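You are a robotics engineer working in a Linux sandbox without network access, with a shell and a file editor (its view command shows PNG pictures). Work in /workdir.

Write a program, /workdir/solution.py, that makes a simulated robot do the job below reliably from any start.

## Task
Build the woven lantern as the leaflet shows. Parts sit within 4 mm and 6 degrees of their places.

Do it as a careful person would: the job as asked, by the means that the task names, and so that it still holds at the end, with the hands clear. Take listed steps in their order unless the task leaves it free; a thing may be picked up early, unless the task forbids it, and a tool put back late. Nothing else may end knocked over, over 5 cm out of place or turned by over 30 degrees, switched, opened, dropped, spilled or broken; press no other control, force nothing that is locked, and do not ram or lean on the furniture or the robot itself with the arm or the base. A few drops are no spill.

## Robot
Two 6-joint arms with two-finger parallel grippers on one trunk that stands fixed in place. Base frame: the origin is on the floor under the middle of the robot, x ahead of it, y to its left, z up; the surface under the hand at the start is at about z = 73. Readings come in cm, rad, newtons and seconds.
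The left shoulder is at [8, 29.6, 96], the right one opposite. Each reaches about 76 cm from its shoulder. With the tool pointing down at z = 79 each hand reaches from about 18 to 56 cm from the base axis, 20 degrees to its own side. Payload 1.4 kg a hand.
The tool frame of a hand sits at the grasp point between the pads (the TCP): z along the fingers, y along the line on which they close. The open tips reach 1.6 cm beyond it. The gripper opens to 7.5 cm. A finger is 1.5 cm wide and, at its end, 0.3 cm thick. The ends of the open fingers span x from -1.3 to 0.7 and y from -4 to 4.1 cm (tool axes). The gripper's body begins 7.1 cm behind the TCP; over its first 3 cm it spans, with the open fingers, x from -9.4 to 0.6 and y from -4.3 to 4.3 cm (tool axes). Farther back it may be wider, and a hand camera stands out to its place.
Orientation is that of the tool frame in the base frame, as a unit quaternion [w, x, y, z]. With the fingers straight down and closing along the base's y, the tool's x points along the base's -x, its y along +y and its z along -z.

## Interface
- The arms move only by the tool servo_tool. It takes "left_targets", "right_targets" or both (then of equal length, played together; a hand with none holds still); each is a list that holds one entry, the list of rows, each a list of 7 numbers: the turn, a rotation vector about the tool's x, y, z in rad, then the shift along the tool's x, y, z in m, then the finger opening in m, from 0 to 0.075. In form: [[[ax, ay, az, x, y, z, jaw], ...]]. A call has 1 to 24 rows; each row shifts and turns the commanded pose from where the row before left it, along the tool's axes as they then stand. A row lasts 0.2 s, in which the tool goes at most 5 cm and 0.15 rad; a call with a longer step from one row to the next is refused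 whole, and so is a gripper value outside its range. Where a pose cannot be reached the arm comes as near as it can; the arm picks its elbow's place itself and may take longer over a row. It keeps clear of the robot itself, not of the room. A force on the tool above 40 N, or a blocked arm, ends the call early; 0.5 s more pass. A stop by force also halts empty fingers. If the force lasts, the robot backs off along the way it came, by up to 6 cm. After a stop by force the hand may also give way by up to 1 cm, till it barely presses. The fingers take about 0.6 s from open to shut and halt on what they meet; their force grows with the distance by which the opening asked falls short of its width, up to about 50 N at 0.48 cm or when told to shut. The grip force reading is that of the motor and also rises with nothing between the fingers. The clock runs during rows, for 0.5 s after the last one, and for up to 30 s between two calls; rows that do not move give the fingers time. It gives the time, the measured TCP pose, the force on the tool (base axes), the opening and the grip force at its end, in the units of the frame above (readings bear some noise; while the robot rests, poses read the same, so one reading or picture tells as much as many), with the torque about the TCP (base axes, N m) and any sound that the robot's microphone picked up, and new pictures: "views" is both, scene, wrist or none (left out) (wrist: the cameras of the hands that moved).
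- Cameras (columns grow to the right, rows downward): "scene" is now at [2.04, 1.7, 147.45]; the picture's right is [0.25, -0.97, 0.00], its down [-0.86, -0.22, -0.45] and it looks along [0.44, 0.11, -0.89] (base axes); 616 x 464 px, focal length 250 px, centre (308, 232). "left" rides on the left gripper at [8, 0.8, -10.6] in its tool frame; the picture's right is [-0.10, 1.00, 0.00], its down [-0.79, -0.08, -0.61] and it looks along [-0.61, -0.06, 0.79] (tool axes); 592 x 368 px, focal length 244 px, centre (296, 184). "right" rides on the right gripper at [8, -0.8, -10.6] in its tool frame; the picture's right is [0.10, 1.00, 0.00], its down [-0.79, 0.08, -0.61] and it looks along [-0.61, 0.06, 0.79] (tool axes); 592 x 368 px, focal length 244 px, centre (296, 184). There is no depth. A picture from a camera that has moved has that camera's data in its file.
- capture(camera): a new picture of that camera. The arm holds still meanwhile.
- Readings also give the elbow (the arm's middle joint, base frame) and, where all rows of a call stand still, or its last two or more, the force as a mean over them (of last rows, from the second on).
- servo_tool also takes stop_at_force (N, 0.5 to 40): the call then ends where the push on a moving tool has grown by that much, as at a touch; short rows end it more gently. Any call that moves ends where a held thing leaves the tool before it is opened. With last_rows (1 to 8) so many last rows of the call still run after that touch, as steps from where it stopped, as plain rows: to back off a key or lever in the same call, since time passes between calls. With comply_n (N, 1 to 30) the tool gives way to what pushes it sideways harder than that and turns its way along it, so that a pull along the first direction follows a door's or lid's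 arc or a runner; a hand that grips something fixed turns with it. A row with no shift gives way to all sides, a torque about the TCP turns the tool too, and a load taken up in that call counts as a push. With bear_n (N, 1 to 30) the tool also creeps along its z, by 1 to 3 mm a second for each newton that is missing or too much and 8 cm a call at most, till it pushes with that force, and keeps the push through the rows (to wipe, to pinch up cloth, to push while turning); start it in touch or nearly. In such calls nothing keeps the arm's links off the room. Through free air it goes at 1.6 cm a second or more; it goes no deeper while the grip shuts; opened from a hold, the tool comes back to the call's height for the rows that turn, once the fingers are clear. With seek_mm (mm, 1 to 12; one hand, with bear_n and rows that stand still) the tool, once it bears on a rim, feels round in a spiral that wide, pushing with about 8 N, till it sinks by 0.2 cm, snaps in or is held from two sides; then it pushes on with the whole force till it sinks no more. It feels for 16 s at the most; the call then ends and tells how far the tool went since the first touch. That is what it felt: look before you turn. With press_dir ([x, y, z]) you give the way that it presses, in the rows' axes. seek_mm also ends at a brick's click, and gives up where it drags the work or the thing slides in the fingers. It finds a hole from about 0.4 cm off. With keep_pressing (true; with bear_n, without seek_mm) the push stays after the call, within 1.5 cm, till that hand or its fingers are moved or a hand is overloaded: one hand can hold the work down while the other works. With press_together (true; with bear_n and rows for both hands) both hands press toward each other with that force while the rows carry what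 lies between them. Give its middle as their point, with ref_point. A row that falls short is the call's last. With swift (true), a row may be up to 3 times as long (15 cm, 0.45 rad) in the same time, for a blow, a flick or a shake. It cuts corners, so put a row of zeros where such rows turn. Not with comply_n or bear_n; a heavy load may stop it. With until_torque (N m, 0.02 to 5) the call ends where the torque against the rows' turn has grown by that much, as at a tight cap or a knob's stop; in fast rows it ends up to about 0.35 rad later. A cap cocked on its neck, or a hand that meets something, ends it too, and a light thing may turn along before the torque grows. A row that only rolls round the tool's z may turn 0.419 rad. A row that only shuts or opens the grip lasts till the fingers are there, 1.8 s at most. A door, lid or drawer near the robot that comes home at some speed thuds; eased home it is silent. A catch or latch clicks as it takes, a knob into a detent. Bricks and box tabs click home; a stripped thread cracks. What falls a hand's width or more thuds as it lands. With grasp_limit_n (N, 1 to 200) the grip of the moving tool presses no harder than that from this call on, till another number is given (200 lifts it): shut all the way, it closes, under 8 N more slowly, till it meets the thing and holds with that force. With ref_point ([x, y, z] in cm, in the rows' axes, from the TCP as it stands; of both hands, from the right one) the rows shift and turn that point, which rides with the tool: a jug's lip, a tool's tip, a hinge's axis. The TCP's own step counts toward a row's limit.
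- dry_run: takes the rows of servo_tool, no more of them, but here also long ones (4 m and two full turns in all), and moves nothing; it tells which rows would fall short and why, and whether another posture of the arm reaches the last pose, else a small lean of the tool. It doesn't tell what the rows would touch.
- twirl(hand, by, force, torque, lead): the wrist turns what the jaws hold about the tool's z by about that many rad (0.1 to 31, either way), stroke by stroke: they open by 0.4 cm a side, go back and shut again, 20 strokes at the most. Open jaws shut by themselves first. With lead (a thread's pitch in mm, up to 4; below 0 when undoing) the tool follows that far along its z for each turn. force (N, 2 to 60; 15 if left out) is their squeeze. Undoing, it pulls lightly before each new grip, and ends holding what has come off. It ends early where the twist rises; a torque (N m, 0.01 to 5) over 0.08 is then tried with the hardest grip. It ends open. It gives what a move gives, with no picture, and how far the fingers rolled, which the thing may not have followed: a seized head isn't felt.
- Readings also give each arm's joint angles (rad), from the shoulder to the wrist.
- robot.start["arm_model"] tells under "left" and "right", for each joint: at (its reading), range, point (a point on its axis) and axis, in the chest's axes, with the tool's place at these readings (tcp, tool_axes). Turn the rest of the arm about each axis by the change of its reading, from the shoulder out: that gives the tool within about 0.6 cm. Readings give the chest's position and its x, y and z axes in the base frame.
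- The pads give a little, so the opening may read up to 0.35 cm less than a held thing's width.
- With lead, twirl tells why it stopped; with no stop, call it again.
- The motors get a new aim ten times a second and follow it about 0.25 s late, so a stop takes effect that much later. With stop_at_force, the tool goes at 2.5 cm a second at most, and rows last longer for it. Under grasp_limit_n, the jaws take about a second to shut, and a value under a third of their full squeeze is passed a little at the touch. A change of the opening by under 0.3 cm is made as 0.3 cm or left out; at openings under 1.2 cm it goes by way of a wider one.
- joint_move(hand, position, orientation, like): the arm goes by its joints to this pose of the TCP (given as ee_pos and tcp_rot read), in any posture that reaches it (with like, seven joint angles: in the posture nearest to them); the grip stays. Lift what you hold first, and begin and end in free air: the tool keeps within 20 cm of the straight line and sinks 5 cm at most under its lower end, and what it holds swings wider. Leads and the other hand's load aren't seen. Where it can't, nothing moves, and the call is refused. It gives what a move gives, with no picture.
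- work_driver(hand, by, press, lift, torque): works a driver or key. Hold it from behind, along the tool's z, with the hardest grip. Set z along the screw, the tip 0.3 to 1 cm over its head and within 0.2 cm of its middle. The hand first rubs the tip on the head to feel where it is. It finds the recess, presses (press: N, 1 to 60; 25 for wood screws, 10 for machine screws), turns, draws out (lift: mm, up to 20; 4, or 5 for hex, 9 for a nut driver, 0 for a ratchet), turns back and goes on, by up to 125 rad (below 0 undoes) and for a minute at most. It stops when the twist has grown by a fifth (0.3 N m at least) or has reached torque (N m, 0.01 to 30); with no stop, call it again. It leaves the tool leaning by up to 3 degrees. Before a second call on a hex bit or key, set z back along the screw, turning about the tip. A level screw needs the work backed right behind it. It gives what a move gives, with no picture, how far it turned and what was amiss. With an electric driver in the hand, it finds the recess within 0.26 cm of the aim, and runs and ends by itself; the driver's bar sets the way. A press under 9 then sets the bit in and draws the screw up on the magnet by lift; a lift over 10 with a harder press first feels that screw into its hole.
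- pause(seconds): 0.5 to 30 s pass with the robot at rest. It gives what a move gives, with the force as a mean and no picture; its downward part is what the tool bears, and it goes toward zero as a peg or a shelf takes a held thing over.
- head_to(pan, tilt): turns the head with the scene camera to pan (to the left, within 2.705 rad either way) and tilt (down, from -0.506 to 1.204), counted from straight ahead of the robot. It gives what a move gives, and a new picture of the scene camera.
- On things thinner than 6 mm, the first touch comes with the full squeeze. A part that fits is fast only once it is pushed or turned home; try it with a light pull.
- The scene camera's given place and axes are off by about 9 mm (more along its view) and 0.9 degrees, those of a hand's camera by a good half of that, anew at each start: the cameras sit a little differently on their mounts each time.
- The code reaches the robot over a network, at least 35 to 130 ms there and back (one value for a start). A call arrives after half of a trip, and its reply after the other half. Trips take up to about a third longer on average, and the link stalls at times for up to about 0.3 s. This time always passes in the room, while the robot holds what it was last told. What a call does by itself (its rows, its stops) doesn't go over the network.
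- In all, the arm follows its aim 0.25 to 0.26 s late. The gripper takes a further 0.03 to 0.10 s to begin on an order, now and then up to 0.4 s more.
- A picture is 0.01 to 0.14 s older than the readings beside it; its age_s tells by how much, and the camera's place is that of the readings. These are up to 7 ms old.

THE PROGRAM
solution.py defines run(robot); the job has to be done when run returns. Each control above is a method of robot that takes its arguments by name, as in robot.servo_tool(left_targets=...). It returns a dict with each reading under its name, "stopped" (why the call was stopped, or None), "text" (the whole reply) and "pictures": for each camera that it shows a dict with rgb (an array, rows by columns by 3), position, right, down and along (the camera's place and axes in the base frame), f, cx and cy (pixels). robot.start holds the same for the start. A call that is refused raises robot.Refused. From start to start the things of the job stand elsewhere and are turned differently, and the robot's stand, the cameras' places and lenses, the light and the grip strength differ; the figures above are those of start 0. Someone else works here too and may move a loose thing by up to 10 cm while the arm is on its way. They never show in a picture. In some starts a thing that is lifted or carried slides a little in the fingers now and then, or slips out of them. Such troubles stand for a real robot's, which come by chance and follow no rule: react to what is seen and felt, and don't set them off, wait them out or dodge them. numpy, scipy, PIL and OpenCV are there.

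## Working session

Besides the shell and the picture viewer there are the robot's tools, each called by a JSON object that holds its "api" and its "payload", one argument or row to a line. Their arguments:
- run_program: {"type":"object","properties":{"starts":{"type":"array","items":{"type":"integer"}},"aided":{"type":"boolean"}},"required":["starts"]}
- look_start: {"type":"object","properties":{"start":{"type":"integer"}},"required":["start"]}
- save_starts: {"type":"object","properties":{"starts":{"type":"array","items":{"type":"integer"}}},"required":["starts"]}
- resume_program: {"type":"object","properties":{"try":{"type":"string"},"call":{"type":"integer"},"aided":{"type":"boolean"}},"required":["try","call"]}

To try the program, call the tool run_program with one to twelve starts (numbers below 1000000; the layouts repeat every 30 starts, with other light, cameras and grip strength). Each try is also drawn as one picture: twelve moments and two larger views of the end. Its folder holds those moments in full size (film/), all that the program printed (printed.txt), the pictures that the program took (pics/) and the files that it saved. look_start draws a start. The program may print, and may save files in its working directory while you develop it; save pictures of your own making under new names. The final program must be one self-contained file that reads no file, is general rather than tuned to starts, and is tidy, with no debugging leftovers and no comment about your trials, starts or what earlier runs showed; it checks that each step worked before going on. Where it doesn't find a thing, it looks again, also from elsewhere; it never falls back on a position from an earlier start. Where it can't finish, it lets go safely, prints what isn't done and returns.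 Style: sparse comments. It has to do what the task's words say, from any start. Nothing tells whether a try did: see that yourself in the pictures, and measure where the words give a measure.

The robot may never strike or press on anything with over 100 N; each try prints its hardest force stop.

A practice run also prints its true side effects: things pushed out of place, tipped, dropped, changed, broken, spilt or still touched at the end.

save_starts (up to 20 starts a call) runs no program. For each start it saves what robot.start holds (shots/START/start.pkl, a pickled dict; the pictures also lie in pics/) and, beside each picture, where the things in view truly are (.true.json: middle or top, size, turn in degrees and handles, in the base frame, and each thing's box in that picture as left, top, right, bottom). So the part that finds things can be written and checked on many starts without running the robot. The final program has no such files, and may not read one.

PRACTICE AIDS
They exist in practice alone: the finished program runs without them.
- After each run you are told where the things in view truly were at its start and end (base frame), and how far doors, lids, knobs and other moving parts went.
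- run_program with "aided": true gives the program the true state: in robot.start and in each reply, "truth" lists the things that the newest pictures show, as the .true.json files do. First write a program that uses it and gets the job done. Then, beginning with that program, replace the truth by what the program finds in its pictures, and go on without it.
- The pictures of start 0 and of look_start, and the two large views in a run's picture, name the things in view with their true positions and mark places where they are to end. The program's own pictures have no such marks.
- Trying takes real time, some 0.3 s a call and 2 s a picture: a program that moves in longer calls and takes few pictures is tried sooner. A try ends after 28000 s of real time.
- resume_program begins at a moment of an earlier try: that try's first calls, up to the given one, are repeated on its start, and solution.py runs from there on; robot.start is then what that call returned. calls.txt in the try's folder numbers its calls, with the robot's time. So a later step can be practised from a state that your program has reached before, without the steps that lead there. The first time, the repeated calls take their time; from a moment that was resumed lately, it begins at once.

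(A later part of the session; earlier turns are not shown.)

{"api": "run_program", "payload": {
  "starts": [350,351,352,355,356,357,358,360,374,359,354,349]
}}

```text
start 350: the program ran to its end; ended at 888 s after 473 calls; force stops 0; side effects: none; picture: runs/060_start350/film.png
truly, at the start (base frame, cm): drilled lantern foot middle [42.2, 17.7, 74.5], turned 112.0 degrees; battery candle middle [19.9, 21.6, 76.3], turned -171.0 degrees; cane rib middle [40.5, 3.3, 82.5], turned 90.0 degrees; cane rib middle [40.5, -0.9, 82.5], turned 90.0 degrees; cane rib middle [40.5, -5.1, 82.5], turned 90.0 degrees; cane rib middle [40.5, -9.3, 82.5], turned 90.0 degrees; cane rib middle [45.5, 3.3, 82.5], turned 90.0 degrees; cane rib middle [45.5, -0.9, 82.5], turned 90.0 degrees; cane rib middle [45.5, -5.1, 82.5], turned 90.0 degrees; cane rib middle [45.5, -9.3, 82.5], turned 90.0 degrees; black lantern band middle [26.0, 61.5, 74.5], turned -109.0 degrees; wide openwork band middle [42.9, 37.6, 74.5], turned 180.0 degrees; striped lantern band middle [25.5, -26.2, 74.5], turned 47.0 degrees; narrow openwork band middle [49.0, 61.4, 74.5], turned 121.0 degrees; red lantern band middle [27.3, 37.5, 74.5], turned 45.0 degrees; black lantern crown middle [28.5, -0.2, 74.3], turned -1.0 degrees
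truly, at the end (base frame, cm): drilled lantern foot middle [42.2, 17.7, 74.5], turned 112.0 degrees; battery candle middle [42.3, 17.6, 78.5], turned 128.0 degrees; cane rib middle [46.4, 15.8, 82.5], turned 76.0 degrees; cane rib middle [46.5, 19.4, 82.5], turned 123.0 degrees; cane rib middle [40.6, 21.9, 82.5], turned 123.0 degrees; cane rib middle [44.1, 13.6, 82.5], turned 100.0 degrees; cane rib middle [40.4, 13.5, 82.5], turned 78.0 degrees; black lantern band middle [42.4, 17.6, 76.6], turned 170.0 degrees; wide openwork band middle [42.3, 17.6, 79.5], turned 148.0 degrees; striped lantern band middle [42.3, 17.6, 82.4], turned 95.0 degrees; narrow openwork band middle [42.3, 17.6, 85.3], turned 65.0 degrees; red lantern band middle [42.2, 17.7, 88.2], turned -32.0 degrees; black lantern crown middle [42.3, 17.5, 91.0], turned 32.0 degrees; cream inner hoop middle [26.8, -54.5, 73.7], turned -90.0 degrees; red-rayed woven tray middle [39.0, -75.0, 76.1], turned -90.0 degrees
The lantern is built.

start 351: the program ran to its end; ended at 987 s after 488 calls; force stops 0; side effects: none; picture: runs/060_start351/film.png
truly, at the start (base frame, cm): drilled lantern foot middle [44.3, 15.0, 74.5], turned 18.0 degrees; battery candle middle [27.6, 10.9, 76.3], turned -116.0 degrees; cane rib middle [40.5, -1.7, 82.5], turned 90.0 degrees; cane rib middle [40.5, -5.9, 82.5], turned 90.0 degrees; cane rib middle [40.5, -10.1, 82.5], turned 90.0 degrees; cane rib middle [40.5, -14.3, 82.5], turned 90.0 degrees; cane rib middle [45.5, -1.7, 82.5], turned 90.0 degrees; cane rib middle [45.5, -5.9, 82.5], turned 90.0 degrees; cane rib middle [45.5, -10.1, 82.5], turned 90.0 degrees; cane rib middle [45.5, -14.3, 82.5], turned 90.0 degrees; black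 lantern band middle [23.3, 53.5, 74.5], turned -89.0 degrees; wide openwork band middle [45.9, 35.2, 74.5], turned -102.0 degrees; striped lantern band middle [37.3, -30.0, 74.5], turned -41.0 degrees; narrow openwork band middle [47.0, 53.2, 74.5], turned -153.0 degrees; red lantern band middle [22.7, 24.1, 74.5], turned -168.0 degrees; black lantern crown middle [23.8, -2.7, 74.3], turned 137.0 degrees
truly, at the end (base frame, cm): drilled lantern foot middle [44.3, 15.0, 74.5], turned 18.0 degrees; battery candle middle [44.4, 15.0, 78.5], turned -70.0 degrees; cane rib middle [48.6, 16.4, 82.5], turned 119.0 degrees; cane rib middle [42.8, 19.3, 82.5], turned -106.0 degrees; cane rib middle [45.7, 10.7, 82.5], turned 97.0 degrees; cane rib middle [42.3, 10.9, 82.5], turned 77.0 degrees; black lantern band middle [44.3, 14.9, 76.6], turned -176.0 degrees; wide openwork band middle [44.4, 15.1, 79.5], turned -132.0 degrees; striped lantern band middle [44.4, 15.1, 82.4], turned 0.0 degrees; narrow openwork band middle [44.4, 15.0, 85.3], turned 153.0 degrees; red lantern band middle [44.3, 14.8, 88.2], turned -108.0 degrees; black lantern crown middle [44.3, 14.9, 91.0], turned -158.0 degrees; cream inner hoop middle [26.8, -59.5, 73.7], turned -90.0 degrees
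Trying again: the rib is not in the fingers.
The lantern is built.

start 352: the program ran to its end; ended at 1775 s after 617 calls; force stops 0; side effects: lantern rib3 on the floor; picture: runs/060_start352/film.png
truly, at the start (base frame, cm): drilled lantern foot middle [43.9, 28.4, 74.5], turned -177.0 degrees; battery candle middle [19.6, 18.0, 76.3], turned -175.0 degrees; cane rib middle [40.5, 8.3, 82.5], turned 90.0 degrees; cane rib middle [40.5, 4.1, 82.5], turned 90.0 degrees; cane rib middle [40.5, -0.1, 82.5], turned 90.0 degrees; cane rib middle [40.5, -4.3, 82.5], turned 90.0 degrees; cane rib middle [45.5, 8.3, 82.5], turned 90.0 degrees; cane rib middle [45.5, 4.1, 82.5], turned 90.0 degrees; cane rib middle [45.5, -0.1, 82.5], turned 90.0 degrees; cane rib middle [45.5, -4.3, 82.5], turned 90.0 degrees; black lantern band middle [28.6, 63.7, 74.5], turned 95.0 degrees; wide openwork band middle [46.6, 50.5, 74.5], turned 80.0 degrees; striped lantern band middle [30.3, -22.4, 74.5], turned -2.0 degrees; narrow openwork band middle [51.5, 67.6, 74.5], turned -55.0 degrees; red lantern band middle [27.4, 43.7, 74.5], turned 5.0 degrees; black lantern crown middle [23.5, -5.5, 74.3], turned -125.0 degrees
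truly, at the end (base frame, cm): drilled lantern foot middle [43.5, 28.4, 74.5], turned -178.0 degrees; battery candle middle [43.5, 28.4, 78.5], turned 126.0 degrees; cane rib middle [48.1, 28.2, 82.5], turned 88.0 degrees; cane rib middle [46.6, 25.0, 82.5], turned 126.0 degrees; cane rib middle [46.9, 31.4, 82.5], turned 127.0 degrees; cane rib middle [43.7, 23.9, 82.5], turned 81.0 degrees; cane rib middle [40.7, 24.9, 82.5], turned 126.0 degrees; cane rib middle [40.1, 31.5, 82.5], turned 136.0 degrees; black lantern band middle [28.6, 63.7, 74.5], turned 95.0 degrees; wide openwork band middle [46.6, 50.5, 74.5], turned 80.0 degrees; striped lantern band middle [30.3, -22.4, 74.5], turned -2.0 degrees; narrow openwork band middle [51.5, 67.6, 74.5], turned -55.0 degrees; red lantern band middle [27.4, 43.7, 74.5], turned 5.0 degrees; black lantern crown middle [23.5, -5.5, 74.3], turned -125.0 degrees; cream inner hoop middle [26.8, -49.5, 73.7], turned -90.0 degrees; red-rayed woven tray middle [39.0, -70.0, 76.1], turned -90.0 degrees
Trying again: the rib is not in the fingers.
Trying again: no rib is to be found in reach.
Trying again: no rib is to be found in reach.
Trying again: no rib is to be found in reach.
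Trying again: no rib is to be found in reach.
Trying again: no rib is to be found in reach.
Not finished: no rib is to be found in reach. Ribs missing: 1; parts missing: black band, wide openwork band, striped band, narrow openwork band, red band, crown.

start 355: the program ran to its end; ended at 1082 s after 526 calls; force stops 0; side effects: none; picture: runs/060_start355/film.png
truly, at the start (base frame, cm): drilled lantern foot middle [33.2, 15.5, 74.5], turned 17.0 degrees; battery candle middle [49.2, 13.3, 76.3], turned 97.0 degrees; cane rib middle [45.5, -1.7, 82.5], turned 90.0 degrees; cane rib middle [45.5, -5.9, 82.5], turned 90.0 degrees; cane rib middle [45.5, -10.1, 82.5], turned 90.0 degrees; cane rib middle [45.5, -14.3, 82.5], turned 90.0 degrees; cane rib middle [50.5, -1.7, 82.5], turned 90.0 degrees; cane rib middle [50.5, -5.9, 82.5], turned 90.0 degrees; cane rib middle [50.5, -10.1, 82.5], turned 90.0 degrees; cane rib middle [50.5, -14.3, 82.5], turned 90.0 degrees; black lantern band middle [30.5, 52.7, 74.5], turned -87.0 degrees; wide openwork band middle [45.1, 34.8, 74.5], turned 85.0 degrees; striped lantern band middle [41.6, -27.2, 74.5], turned -169.0 degrees; narrow openwork band middle [51.8, 53.3, 74.5], turned -135.0 degrees; red lantern band middle [30.7, 32.9, 74.5], turned 96.0 degrees; black lantern crown middle [33.2, -9.8, 74.3], turned -72.0 degrees
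truly, at the end (base frame, cm): drilled lantern foot middle [33.2, 15.4, 74.5], turned 17.0 degrees; battery candle middle [33.3, 15.4, 78.5], turned 90.0 degrees; cane rib middle [37.2, 13.2, 82.5], turned 73.0 degrees; cane rib middle [37.6, 16.8, 82.5], turned 117.0 degrees; cane rib middle [35.4, 19.5, 82.5], turned -107.0 degrees; cane rib middle [34.4, 11.0, 82.5], turned -139.0 degrees; cane rib middle [31.7, 19.8, 82.5], turned -123.0 degrees; black lantern band middle [33.3, 15.4, 76.6], turned -173.0 degrees; wide openwork band middle [33.3, 15.4, 79.5], turned 52.0 degrees; striped lantern band middle [33.4, 15.3, 82.4], turned -139.0 degrees; narrow openwork band middle [33.3, 15.4, 85.3], turned 170.0 degrees; red lantern band middle [33.4, 15.4, 88.2], turned 66.0 degrees; black lantern crown middle [33.4, 15.4, 91.0], turned -44.0 degrees; cream inner hoop middle [31.8, -59.5, 73.7], turned -90.0 degrees
The lantern is built.

start 356: the program ran to its end; ended at 977 s after 523 calls; force stops 0; side effects: none; picture: runs/060_start356/film.png
truly, at the start (base frame, cm): drilled lantern foot middle [45.9, 19.7, 74.5], turned 113.0 degrees; battery candle middle [31.0, 29.5, 76.3], turned -119.0 degrees; cane rib middle [40.5, 3.3, 82.5], turned 90.0 degrees; cane rib middle [40.5, -0.9, 82.5], turned 90.0 degrees; cane rib middle [40.5, -5.1, 82.5], turned 90.0 degrees; cane rib middle [40.5, -9.3, 82.5], turned 90.0 degrees; cane rib middle [45.5, 3.3, 82.5], turned 90.0 degrees; cane rib middle [45.5, -0.9, 82.5], turned 90.0 degrees; cane rib middle [45.5, -5.1, 82.5], turned 90.0 degrees; cane rib middle [45.5, -9.3, 82.5], turned 90.0 degrees; black lantern band middle [27.4, 61.0, 74.5], turned -92.0 degrees; wide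 openwork band middle [43.8, 42.1, 74.5], turned -95.0 degrees; striped lantern band middle [29.6, -21.4, 74.5], turned 167.0 degrees; narrow openwork band middle [51.0, 60.1, 74.5], turned 163.0 degrees; red lantern band middle [25.0, 41.0, 74.5], turned 159.0 degrees; black lantern crown middle [27.2, 0.3, 74.3], turned 157.0 degrees
truly, at the end (base frame, cm): drilled lantern foot middle [45.9, 19.7, 74.5], turned 113.0 degrees; battery candle middle [45.8, 19.7, 78.5], turned -132.0 degrees; cane rib middle [50.1, 17.9, 82.5], turned 78.0 degrees; cane rib middle [44.1, 23.8, 82.5], turned 124.0 degrees; cane rib middle [47.5, 15.4, 82.5], turned 101.0 degrees; black lantern band middle [45.8, 19.6, 76.6], turned -162.0 degrees; wide openwork band middle [45.9, 19.7, 79.5], turned -130.0 degrees; striped lantern band middle [45.9, 19.7, 82.4], turned -143.0 degrees; narrow openwork band middle [45.9, 19.8, 85.3], turned 113.0 degrees; red lantern band middle [46.0, 19.8, 88.2], turned 56.0 degrees; black lantern crown middle [45.9, 19.6, 91.0], turned -150.0 degrees; cream inner hoop middle [26.8, -54.5, 73.7], turned -90.0 degrees
The lantern is built.

start 357: the program ran to its end; ended at 1037 s after 531 calls; force stops 0; side effects: none; picture: runs/060_start357/film.png
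truly, at the start (base frame, cm): drilled lantern foot middle [46.1, 20.3, 74.5], turned 1.0 degrees; battery candle middle [26.8, 12.2, 76.3], turned 107.0 degrees; cane rib middle [45.5, 3.3, 82.5], turned 90.0 degrees; cane rib middle [45.5, -0.9, 82.5], turned 90.0 degrees; cane rib middle [45.5, -5.1, 82.5], turned 90.0 degrees; cane rib middle [45.5, -9.3, 82.5], turned 90.0 degrees; cane rib middle [50.5, 3.3, 82.5], turned 90.0 degrees; cane rib middle [50.5, -0.9, 82.5], turned 90.0 degrees; cane rib middle [50.5, -5.1, 82.5], turned 90.0 degrees; cane rib middle [50.5, -9.3, 82.5], turned 90.0 degrees; black lantern band middle [30.6, 60.8, 74.5], turned 174.0 degrees; wide openwork band middle [48.5, 40.1, 74.5], turned -91.0 degrees; striped lantern band middle [35.1, -22.6, 74.5], turned -175.0 degrees; narrow openwork band middle [51.9, 59.6, 74.5], turned 31.0 degrees; red lantern band middle [32.1, 36.4, 74.5], turned 14.0 degrees; black lantern crown middle [29.6, -4.1, 74.3], turned 42.0 degrees
truly, at the end (base frame, cm): drilled lantern foot middle [46.1, 20.4, 74.5], turned 1.0 degrees; battery candle middle [46.2, 20.4, 78.5], turned 146.0 degrees; cane rib middle [49.3, 17.1, 82.5], turned 125.0 degrees; cane rib middle [46.4, 15.8, 82.5], turned 103.0 degrees; cane rib middle [46.2, 25.0, 82.5], turned 21.0 degrees; cane rib middle [42.8, 23.5, 82.5], turned 1.0 degrees; black lantern band middle [46.1, 20.3, 76.6], turned 108.0 degrees; wide openwork band middle [46.2, 20.5, 79.5], turned -116.0 degrees; striped lantern band middle [46.2, 20.4, 82.4], turned -128.0 degrees; narrow openwork band middle [46.3, 20.1, 85.3], turned -13.0 degrees; red lantern band middle [46.3, 20.3, 88.2], turned -13.0 degrees; black lantern crown middle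 [46.2, 20.3, 91.0], turned 86.0 degrees; cream inner hoop middle [31.8, -54.5, 73.7], turned -90.0 degrees
The lantern is built.

start 358: the program ran to its end; ended at 875 s after 427 calls; force stops 0; side effects: none; picture: runs/060_start358/film.png
truly, at the start (base frame, cm): drilled lantern foot middle [31.8, 21.2, 74.5], turned -6.0 degrees; battery candle middle [55.6, 23.5, 76.3], turned 125.0 degrees; cane rib middle [45.5, 3.3, 82.5], turned 90.0 degrees; cane rib middle [45.5, -0.9, 82.5], turned 90.0 degrees; cane rib middle [45.5, -5.1, 82.5], turned 90.0 degrees; cane rib middle [45.5, -9.3, 82.5], turned 90.0 degrees; cane rib middle [50.5, 3.3, 82.5], turned 90.0 degrees; cane rib middle [50.5, -0.9, 82.5], turned 90.0 degrees; cane rib middle [50.5, -5.1, 82.5], turned 90.0 degrees; cane rib middle [50.5, -9.3, 82.5], turned 90.0 degrees; black lantern band middle [30.4, 56.8, 74.5], turned -91.0 degrees; wide openwork band middle [46.7, 38.8, 74.5], turned -95.0 degrees; striped lantern band middle [29.2, -13.3, 74.5], turned -69.0 degrees; narrow openwork band middle [60.6, 57.9, 74.5], turned -105.0 degrees; red lantern band middle [31.2, 38.8, 74.5], turned -72.0 degrees; black lantern crown middle [30.3, 3.3, 74.3], turned -27.0 degrees
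truly, at the end (base frame, cm): drilled lantern foot middle [31.9, 21.2, 74.5], turned -6.0 degrees; battery candle middle [31.9, 21.2, 78.5], turned 114.0 degrees; cane rib middle [34.7, 17.7, 82.5], turned 118.0 degrees; cane rib middle [31.3, 16.7, 82.5], turned 95.0 degrees; cane rib middle [35.4, 24.1, 82.5], turned 118.0 degrees; cane rib middle [32.3, 25.8, 82.5], turned 129.0 degrees; black lantern band middle [31.9, 21.2, 76.6], turned -158.0 degrees; wide openwork band middle [32.0, 21.3, 79.5], turned -125.0 degrees; striped lantern band middle [31.8, 21.1, 82.4], turned -12.0 degrees; narrow openwork band middle [31.8, 21.2, 85.3], turned -147.0 degrees; red lantern band middle [32.0, 21.3, 88.2], turned -122.0 degrees; black lantern crown middle [32.0, 21.1, 91.0], turned 1.0 degrees; cream inner hoop middle [31.8, -54.5, 73.7], turned -90.0 degrees
The lantern is built.

start 360: the program ran to its end; ended at 866 s after 425 calls; force stops 0; side effects: none; picture: runs/060_start360/film.png
truly, at the start (base frame, cm): drilled lantern foot middle [28.8, 28.0, 74.5], turned 21.0 degrees; battery candle middle [59.8, -0.4, 76.3], turned -155.0 degrees; cane rib middle [40.5, 8.3, 82.5], turned 90.0 degrees; cane rib middle [40.5, 4.1, 82.5], turned 90.0 degrees; cane rib middle [40.5, -0.1, 82.5], turned 90.0 degrees; cane rib middle [40.5, -4.3, 82.5], turned 90.0 degrees; cane rib middle [45.5, 8.3, 82.5], turned 90.0 degrees; cane rib middle [45.5, 4.1, 82.5], turned 90.0 degrees; cane rib middle [45.5, -0.1, 82.5], turned 90.0 degrees; cane rib middle [45.5, -4.3, 82.5], turned 90.0 degrees; black lantern band middle [29.3, 68.8, 74.5], turned -123.0 degrees; wide openwork band middle [41.4, 50.1, 74.5], turned -93.0 degrees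; striped lantern band middle [29.6, -22.0, 74.5], turned -35.0 degrees; narrow openwork band middle [59.6, 63.4, 74.5], turned 109.0 degrees; red lantern band middle [26.9, 50.8, 74.5], turned 85.0 degrees; black lantern crown middle [30.4, 5.5, 74.3], turned 91.0 degrees
truly, at the end (base frame, cm): drilled lantern foot middle [28.8, 28.0, 74.5], turned 21.0 degrees; battery candle middle [28.9, 27.9, 78.5], turned -158.0 degrees; cane rib middle [32.9, 26.0, 82.5], turned 145.0 degrees; cane rib middle [27.0, 32.1, 82.5], turned 123.0 degrees; cane rib middle [30.4, 23.7, 82.5], turned 100.0 degrees; black lantern band middle [28.9, 27.9, 76.6], turned 169.0 degrees; wide openwork band middle [29.0, 27.9, 79.5], turned -130.0 degrees; striped lantern band middle [28.8, 28.0, 82.4], turned 27.0 degrees; narrow openwork band middle [28.9, 27.9, 85.3], turned 62.0 degrees; red lantern band middle [28.9, 28.0, 88.2], turned 37.0 degrees; black lantern crown middle [28.8, 28.0, 91.0], turned 132.0 degrees; cream inner hoop middle [26.8, -49.5, 73.7], turned -90.0 degrees; red-rayed woven tray middle [39.0, -70.0, 76.1], turned -90.0 degrees; split rim peg middle [27.0, -84.6, 76.4], turned 0.0 degrees; split rim peg middle [27.0, -88.0, 76.4], turned 0.0 degrees
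The lantern is built.

start 374: the program ran to its end; ended at 1335 s after 631 calls; force stops 0; side effects: none; picture: runs/060_start374/film.png
truly, at the start (base frame, cm): drilled lantern foot middle [27.9, 11.6, 74.5], turned 95.0 degrees; battery candle middle [18.8, -21.3, 76.3], turned 17.0 degrees; cane rib middle [40.5, -6.7, 82.5], turned 90.0 degrees; cane rib middle [40.5, -10.9, 82.5], turned 90.0 degrees; cane rib middle [40.5, -15.1, 82.5], turned 90.0 degrees; cane rib middle [40.5, -19.3, 82.5], turned 90.0 degrees; cane rib middle [45.5, -6.7, 82.5], turned 90.0 degrees; cane rib middle [45.5, -10.9, 82.5], turned 90.0 degrees; cane rib middle [45.5, -15.1, 82.5], turned 90.0 degrees; cane rib middle [45.5, -19.3, 82.5], turned 90.0 degrees; black lantern band middle [23.4, 49.7, 74.5], turned -86.0 degrees; wide openwork band middle [41.8, 30.0, 74.5], turned -87.0 degrees; striped lantern band middle [34.7, -35.9, 74.5], turned 20.0 degrees; narrow openwork band middle [43.1, 49.0, 74.5], turned -167.0 degrees; red lantern band middle [24.7, 31.2, 74.5], turned -81.0 degrees; black lantern crown middle [24.2, -6.3, 74.3], turned 42.0 degrees
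truly, at the end (base frame, cm): drilled lantern foot middle [27.9, 11.6, 74.5], turned 95.0 degrees; battery candle middle [27.9, 11.5, 78.5], turned 140.0 degrees; cane rib middle [31.3, 8.6, 82.5], turned 61.0 degrees; cane rib middle [28.3, 7.0, 82.5], turned 106.0 degrees; cane rib middle [30.7, 15.1, 82.5], turned -30.0 degrees; cane rib middle [24.8, 8.2, 82.5], turned -73.0 degrees; cane rib middle [32.4, 12.0, 82.5], turned 106.0 degrees; cane rib middle [27.3, 16.1, 82.5], turned -42.0 degrees; black lantern band middle [28.0, 11.7, 76.6], turned 163.0 degrees; wide openwork band middle [27.9, 11.4, 79.5], turned -129.0 degrees; striped lantern band middle [28.0, 11.4, 82.4], turned 137.0 degrees; narrow openwork band middle [28.0, 11.6, 85.3], turned 124.0 degrees; red lantern band middle [28.0, 11.6, 88.2], turned 154.0 degrees; black lantern crown middle [27.9, 11.6, 91.0], turned 78.0 degrees; cream inner hoop middle [26.8, -64.5, 73.7], turned -90.0 degrees
Trying again: the sightings do not agree.
The lantern is built.

start 359: the program ran to its end; ended at 1191 s after 617 calls; force stops 0; side effects: none; picture: runs/060_start359/film.png
truly, at the start (base frame, cm): drilled lantern foot middle [44.3, 16.9, 74.5], turned -50.0 degrees; battery candle middle [28.8, 23.5, 76.3], turned -90.0 degrees; cane rib middle [40.5, 3.3, 82.5], turned 90.0 degrees; cane rib middle [40.5, -0.9, 82.5], turned 90.0 degrees; cane rib middle [40.5, -5.1, 82.5], turned 90.0 degrees; cane rib middle [40.5, -9.3, 82.5], turned 90.0 degrees; cane rib middle [45.5, 3.3, 82.5], turned 90.0 degrees; cane rib middle [45.5, -0.9, 82.5], turned 90.0 degrees; cane rib middle [45.5, -5.1, 82.5], turned 90.0 degrees; cane rib middle [45.5, -9.3, 82.5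], turned 90.0 degrees; black lantern band middle [27.6, 56.5, 74.5], turned -114.0 degrees; wide openwork band middle [43.4, 37.4, 74.5], turned -8.0 degrees; striped lantern band middle [30.3, -25.5, 74.5], turned 170.0 degrees; narrow openwork band middle [53.2, 58.8, 74.5], turned -99.0 degrees; red lantern band middle [26.0, 38.1, 74.5], turned 171.0 degrees; black lantern crown middle [66.5, -5.6, 74.3], turned 86.0 degrees
truly, at the end (base frame, cm): drilled lantern foot middle [44.3, 16.9, 74.5], turned -50.0 degrees; battery candle middle [44.3, 16.9, 78.5], turned -91.0 degrees; cane rib middle [47.2, 13.3, 82.5], turned 129.0 degrees; cane rib middle [43.9, 12.4, 82.5], turned 142.0 degrees; cane rib middle [44.7, 21.4, 82.5], turned 164.0 degrees; black lantern band middle [44.5, 16.9, 76.6], turned 175.0 degrees; wide openwork band middle [44.3, 16.9, 79.5], turned -39.0 degrees; striped lantern band middle [44.3, 16.9, 82.4], turned -140.0 degrees; narrow openwork band middle [44.3, 17.0, 85.3], turned -149.0 degrees; red lantern band middle [44.3, 17.0, 88.2], turned 103.0 degrees; black lantern crown middle [44.3, 16.9, 91.0], turned 164.0 degrees; cream inner hoop middle [26.8, -54.5, 73.7], turned -90.0 degrees; red-rayed woven tray middle [39.0, -75.0, 76.1], turned -90.0 degrees
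Trying again: a rib does not go into its hole.
Trying again: the fingers have missed.
Trying again: the fingers have missed.
The lantern is built.

start 354: the program ran to its end; ended at 1224 s after 594 calls; force stops 0; side effects: none; picture: runs/060_start354/film.png
truly, at the start (base frame, cm): drilled lantern foot middle [49.1, 19.9, 74.5], turned 72.0 degrees; battery candle middle [33.0, 15.2, 76.3], turned 125.0 degrees; cane rib middle [45.5, 3.3, 82.5], turned 90.0 degrees; cane rib middle [45.5, -0.9, 82.5], turned 90.0 degrees; cane rib middle [45.5, -5.1, 82.5], turned 90.0 degrees; cane rib middle [45.5, -9.3, 82.5], turned 90.0 degrees; cane rib middle [50.5, 3.3, 82.5], turned 90.0 degrees; cane rib middle [50.5, -0.9, 82.5], turned 90.0 degrees; cane rib middle [50.5, -5.1, 82.5], turned 90.0 degrees; cane rib middle [50.5, -9.3, 82.5], turned 90.0 degrees; black lantern band middle [31.5, 60.9, 74.5], turned 89.0 degrees; wide openwork band middle [52.6, 43.2, 74.5], turned -109.0 degrees; striped lantern band middle [50.6, -21.9, 74.5], turned 21.0 degrees; narrow openwork band middle [52.3, 62.1, 74.5], turned -49.0 degrees; red lantern band middle [28.0, 34.4, 74.5], turned 17.0 degrees; black lantern crown middle [32.6, -22.0, 74.3], turned -87.0 degrees
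truly, at the end (base frame, cm): drilled lantern foot middle [49.1, 19.9, 74.5], turned 72.0 degrees; battery candle middle [49.2, 19.9, 78.5], turned 141.0 degrees; cane rib middle [53.4, 18.5, 82.5], turned 83.0 degrees; cane rib middle [53.2, 22.0, 82.5], turned 121.0 degrees; cane rib middle [50.6, 24.2, 82.5], turned 129.0 degrees; cane rib middle [47.1, 24.0, 82.5], turned -92.0 degrees; cane rib middle [51.2, 15.9, 82.5], turned 106.0 degrees; cane rib middle [47.7, 15.6, 82.5], turned 84.0 degrees; cane rib middle [44.8, 21.3, 82.5], turned -97.0 degrees; cane rib middle [45.1, 17.7, 82.5], turned -103.0 degrees; black lantern band middle [49.2, 19.9, 76.6], turned 25.0 degrees; wide openwork band middle [49.3, 19.9, 79.6], turned -139.0 degrees; striped lantern band middle [49.2, 19.8, 82.5], turned 62.0 degrees; narrow openwork band middle [49.2, 19.9, 85.4], turned -95.0 degrees; red lantern band middle [49.2, 20.0, 88.3], turned -57.0 degrees; black lantern crown middle [59.2, 11.5, 74.3], turned -126.0 degrees
Trying again: the crown is not in the fingers.
Trying again: the fingers have missed.
Trying again: a pose is out of reach.
Trying again: the fingers have missed.
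Trying again: the fingers have missed.
Not finished: the fingers have missed. Ribs missing: 0; parts missing: crown.

start 349: the program ran to its end; ended at 984 s after 497 calls; force stops 0; side effects: none; picture: runs/060_start349/film.png
truly, at the start (base frame, cm): drilled lantern foot middle [35.5, 19.0, 74.5], turned -119.0 degrees; battery candle middle [28.3, -16.9, 76.3], turned 166.0 degrees; cane rib middle [45.5, 3.3, 82.5], turned 90.0 degrees; cane rib middle [45.5, -0.9, 82.5], turned 90.0 degrees; cane rib middle [45.5, -5.1, 82.5], turned 90.0 degrees; cane rib middle [45.5, -9.3, 82.5], turned 90.0 degrees; cane rib middle [50.5, 3.3, 82.5], turned 90.0 degrees; cane rib middle [50.5, -0.9, 82.5], turned 90.0 degrees; cane rib middle [50.5, -5.1, 82.5], turned 90.0 degrees; cane rib middle [50.5, -9.3, 82.5], turned 90.0 degrees; black lantern band middle [32.2, 61.6, 74.5], turned -92.0 degrees; wide openwork band middle [48.4, 38.9, 74.5], turned -94.0 degrees; striped lantern band middle [46.1, -24.4, 74.5], turned 68.0 degrees; narrow openwork band middle [55.5, 63.6, 74.5], turned 170.0 degrees; red lantern band middle [32.2, 41.0, 74.5], turned -81.0 degrees; black lantern crown middle [28.8, -1.3, 74.3], turned -145.0 degrees
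truly, at the end (base frame, cm): drilled lantern foot middle [35.5, 19.0, 74.5], turned -119.0 degrees; battery candle middle [35.6, 19.0, 78.5], turned -151.0 degrees; cane rib middle [39.4, 16.7, 82.5], turned 72.0 degrees; cane rib middle [39.9, 20.1, 82.5], turned 117.0 degrees; cane rib middle [34.1, 23.3, 82.5], turned 118.0 degrees; cane rib middle [36.6, 14.6, 82.5], turned 95.0 degrees; black lantern band middle [35.5, 19.1, 76.6], turned -163.0 degrees; wide openwork band middle [35.8, 18.9, 79.5], turned -127.0 degrees; striped lantern band middle [35.6, 19.0, 82.4], turned 100.0 degrees; narrow openwork band middle [35.5, 18.9, 85.3], turned 108.0 degrees; red lantern band middle [35.7, 18.9, 88.2], turned -139.0 degrees; black lantern crown middle [35.5, 19.0, 91.0], turned -109.0 degrees; cream inner hoop middle [31.8, -54.5, 73.7], turned -90.0 degrees
The lantern is built.
```

```bash
cd /workdir
ls runs/060_start354/pics | grep png | tail -36 | tr '\n' ' '; echo; ls runs/060_start352/pics | grep png | head -75 | tr '\n' ' '; python3 - <<'EOF'
import cv2,glob,numpy as np
fs=sorted(glob.glob('runs/060_start354/pics/*.png'))[-30:]
ims=[]
for f in fs:
    im=cv2.imread(f); im=cv2.resize(im,(355,221),interpolation=cv2.INTER_AREA); cv2.putText(im,f.split('/')[-1][:-4],(5,20),0,0.6,(0,0,255),2); ims.append(im)
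cv2.imwrite('pics/a.png',np.vstack([np.hstack(ims[i:i+5]) for i in range(0,30,5)]))
EOF
```

```text
558_left.png 559_left.png 560_left.png 561_left.png 572_scene.png 573_left.png 574_left.png 575_left.png 576_left.png 577_left.png 578_left.png 579_left.png 586_scene.png 587_left.png 588_left.png 589_left.png 590_left.png 591_left.png 592_left.png 593_left.png 607_scene.png 608_left.png 609_left.png 610_left.png 611_left.png 612_left.png 613_left.png 614_left.png 627_scene.png 628_left.png 629_left.png 630_left.png 631_left.png 632_left.png 634_left.png 636_left.png 
000_left.png 000_right.png 000_scene.png 005_scene.png 006_left.png 008_left.png 009_left.png 011_left.png 012_left.png 014_left.png 015_left.png 017_left.png 023_left.png 027_left.png 034_left.png 035_left.png 039_left.png 043_left.png 044_left.png 058_left.png 070_left.png 090_left.png 091_left.png 096_left.png 109_left.png 126_left.png 128_left.png 135_left.png 158_left.png 159_left.png 164_left.png 186_left.png 187_left.png 198_scene.png 199_left.png 200_left.png 202_left.png 203_left.png 204_left.png 205_left.png 206_left.png 208_left.png 209_left.png 214_left.png 234_left.png 236_left.png 237_left.png 238_left.png 239_left.png 240_left.png 242_left.png 243_left.png 250_left.png 272_left.png 273_left.png 274_left.png 275_left.png 276_left.png 277_left.png 278_left.png 280_left.png 285_left.png 296_left.png 316_left.png 317_left.png 319_left.png 320_left.png 321_left.png 322_left.png 323_left.png 324_left.png 334_left.png 355_left.png 356_left.png 357_left.png 
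```

View /workdir/pics/a.png

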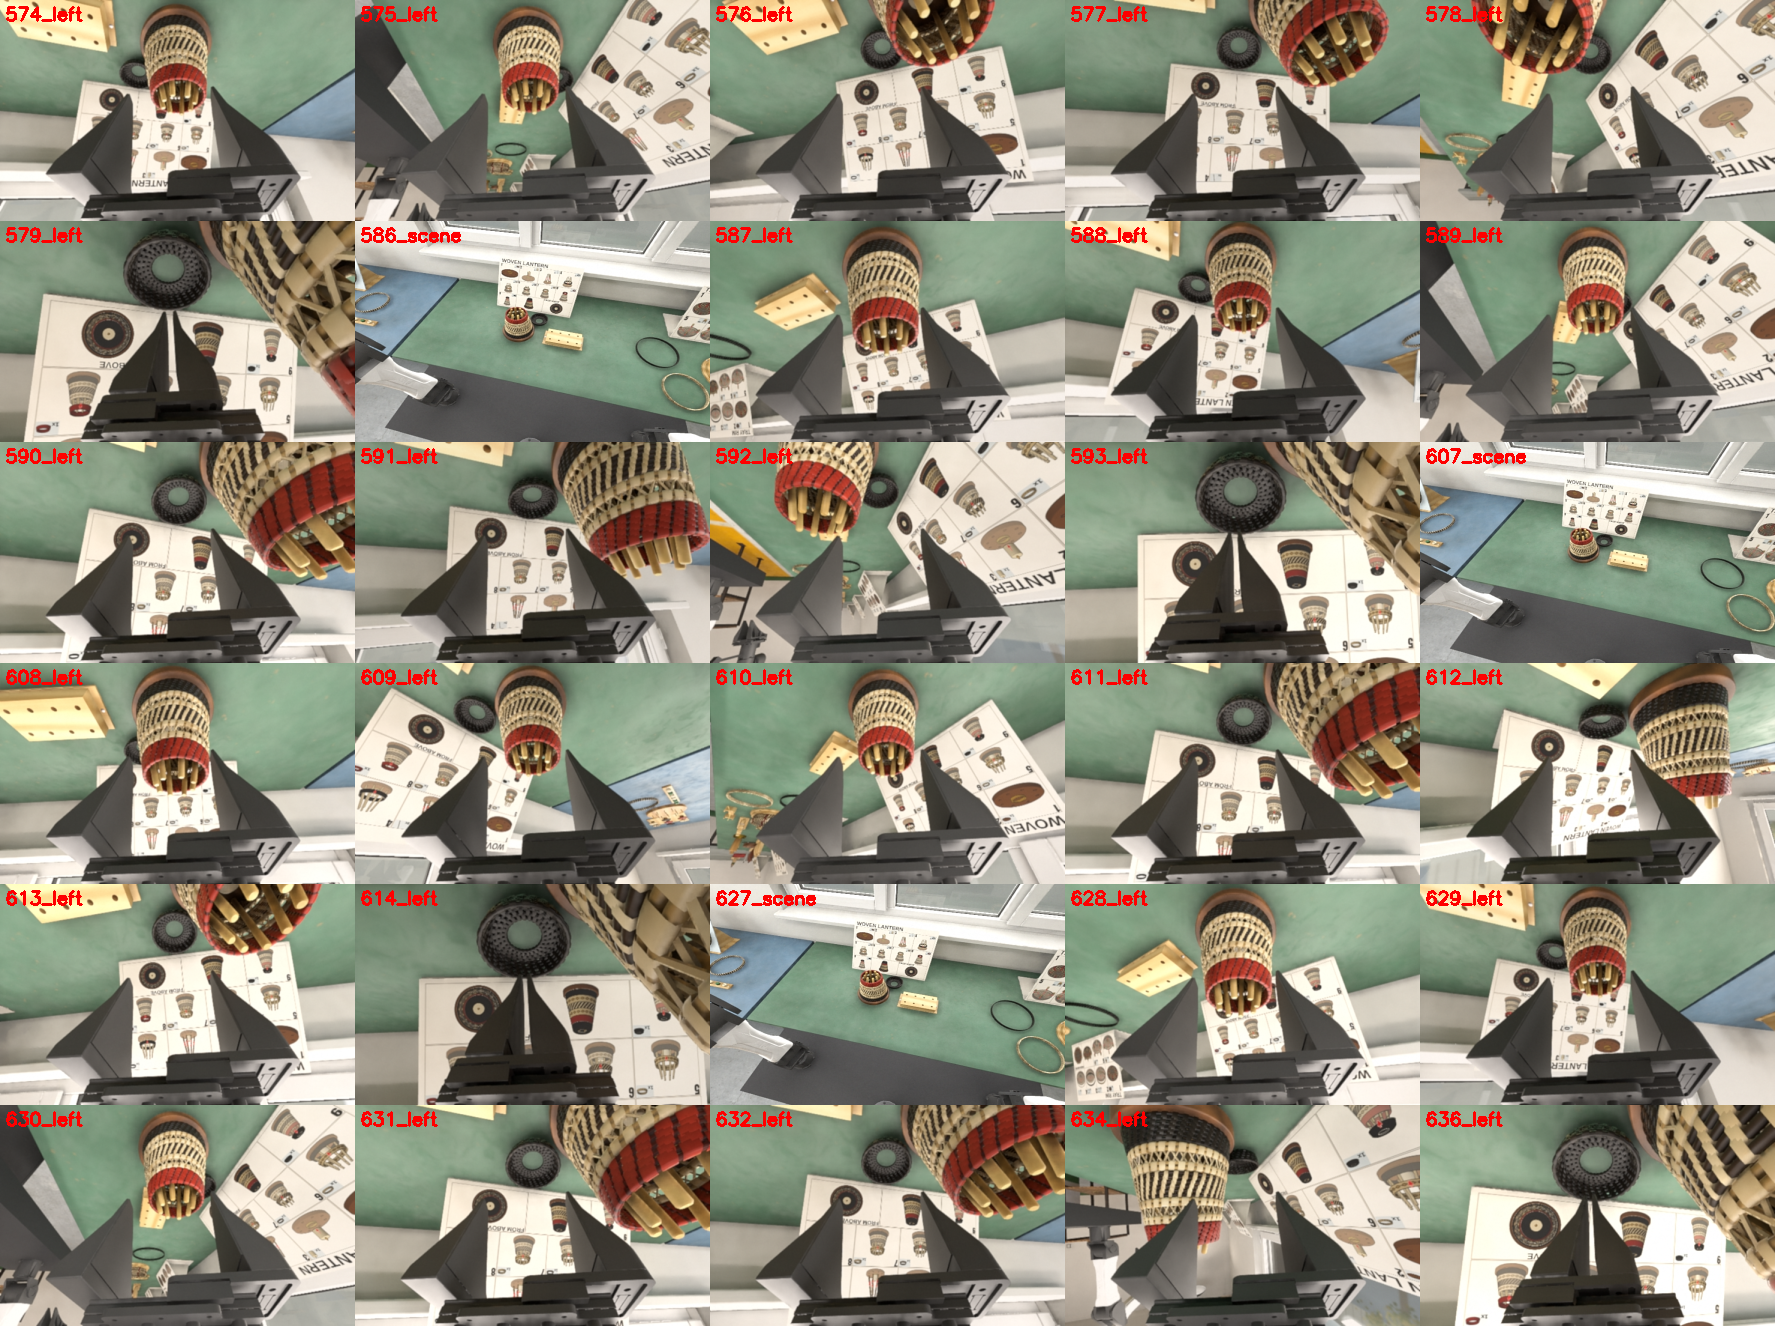

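```bash
cd /workdir; python3 - <<'EOF'
import cv2,glob,numpy as np
a=sorted(glob.glob('runs/060_start354/pics/*.png'))[-50:-35]
b=[f for f in sorted(glob.glob('runs/060_start352/pics/*.png')) if 186<=int(f.split('/')[-1][:3])<=240][:15]
ims=[]
for f in a+b:
    im=cv2.imread(f); im=cv2.resize(im,(355,221),interpolation=cv2.INTER_AREA); cv2.putText(im,f.split('/')[1][-3:]+' '+f.split('/')[-1][:-4],(5,20),0,0.6,(0,0,255),2); ims.append(im)
cv2.imwrite('pics/a.png',np.vstack([np.hstack(ims[i:i+5]) for i in range(0,30,5)]))
EOF
ls runs/060_start352/pics | grep png | sed -n 76,220p | grep -n scene | tr '\n' ' '; sed -n 165,200p runs/060_start352/calls.txt | awk '{printf "%s:%s:%s ", $1,$2,substr($4,1,5)} END{print ""}'; grep -n "def find_fallen_part" -A24 src/c_view*.py | cut -d- -f3-; grep -n "def find_held_part" -A10 src/c_view*.py | cut -d- -f3-
```

```text
35:412_scene.png 70:463_scene.png 108:518_scene.png 165:294.9:servo 166:296.0:head_ 167:305.9:servo 168:311.7:servo 169:317.1:servo 170:320.3:servo 171:324.6:servo 172:327.7:servo 173:331.4:servo 174:334.8:servo 175:340.1:servo 176:341.4:servo 177:342.2:servo 178:343.7:servo 179:345.5:servo 180:351.0:servo 181:352.0:servo 182:352.9:servo 183:353.6:servo 184:354.4:servo 185:355.2:servo 186:356.0:servo 187:356.9:servo 188:357.6:servo 189:358.4:servo 190:359.4:servo 191:360.1:servo 192:360.9:servo 193:361.7:servo 194:362.5:servo 195:363.3:servo 196:364.1:servo 197:366.4:servo 198:367.6:servo 199:373.9:servo 200:378.9:servo 
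src/c_view3.py:111:def find_fallen_part(views, shape, near, taken):
    """The same for a part that may have toppled or lie on something; other parts lie at the taken places."""
    guesses, fits = [], [(near, 0)]
    for lean in (0, np.pi / 2) if shape is SHAPES["candle"] else (0, 0.15, 0.35):
        for axis, floor in itertools.product(around(12 if lean else 1), (TABLE, FOOT_TOP + 0.5)):
            guess = pose([*near[:2, 3], floor + shape.radius * np.sin(lean)], turn(lean * axis))
            guesses += [find_part(view, shape, guess, 11) for view in views[-2:]]
    free = lambda T: all(np.linalg.norm((T - other)[:2, 3]) > 3.5 for other in taken)
    for T, _ in sorted(guesses, key=lambda guess: -guess[1] * free(guess[0]))[:10]:
        T = fit_outline(views, T, shape.outline, (12, 8, 5, 3, 2), [0.15] * 3 + [1.5] * 3, shape.height / 2 * Z)[0]
        lean = np.arccos(T[2, 2]) if T[2, 2] < 0.995 else 0
        T[2, 3] = max(T[2, 3], TABLE + shape.radius * np.sin(lean))
        T[:3, :3] = turn(lean * level(heading(T[:3, 2]) + np.pi / 2))
        poses, scores = zip(*(find_part(view, shape, T, 0.2) for view in views))
        fits.append((poses[np.argmax(scores)], free(T) * np.mean(sorted(scores)[-2:])))
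    return max(fits, key=lambda fit: fit[1])


def find_held_part(view, shape, held):
    """A held part's pose in the tool frame, which is the view's frame, and the fit's quality."""
    def fit(reaches, tilt, shift):
        spread = [0.005, 0.012, 0.005, shift, 0.1, shift] if shape.radius < 3 else [tilt] * 3 + [shift] * 3
        return fit_outline([view], held, shape.outline, reaches, spread, shape.height / 2 * Z)[::2]

    near, far = fit((7, 4, 3, 3), 0.015, 0.3), fit((16, 10, 6, 4, 3, 3), 0.1, 1)
src/c_view3.py:129:def find_held_part(view, shape, held):
    """A held part's pose in the tool frame, which is the view's frame, and the fit's quality."""
    def fit(reaches, tilt, shift):
        spread = [0.005, 0.012, 0.005, shift, 0.1, shift] if shape.radius < 3 else [tilt] * 3 + [shift] * 3
        return fit_outline([view], held, shape.outline, reaches, spread, shape.height / 2 * Z)[::2]

    near, far = fit((7, 4, 3, 3), 0.015, 0.3), fit((16, 10, 6, 4, 3, 3), 0.1, 1)
    return far if far[1] > near[1] + 0.15 else near


def search_table(view, names):
```

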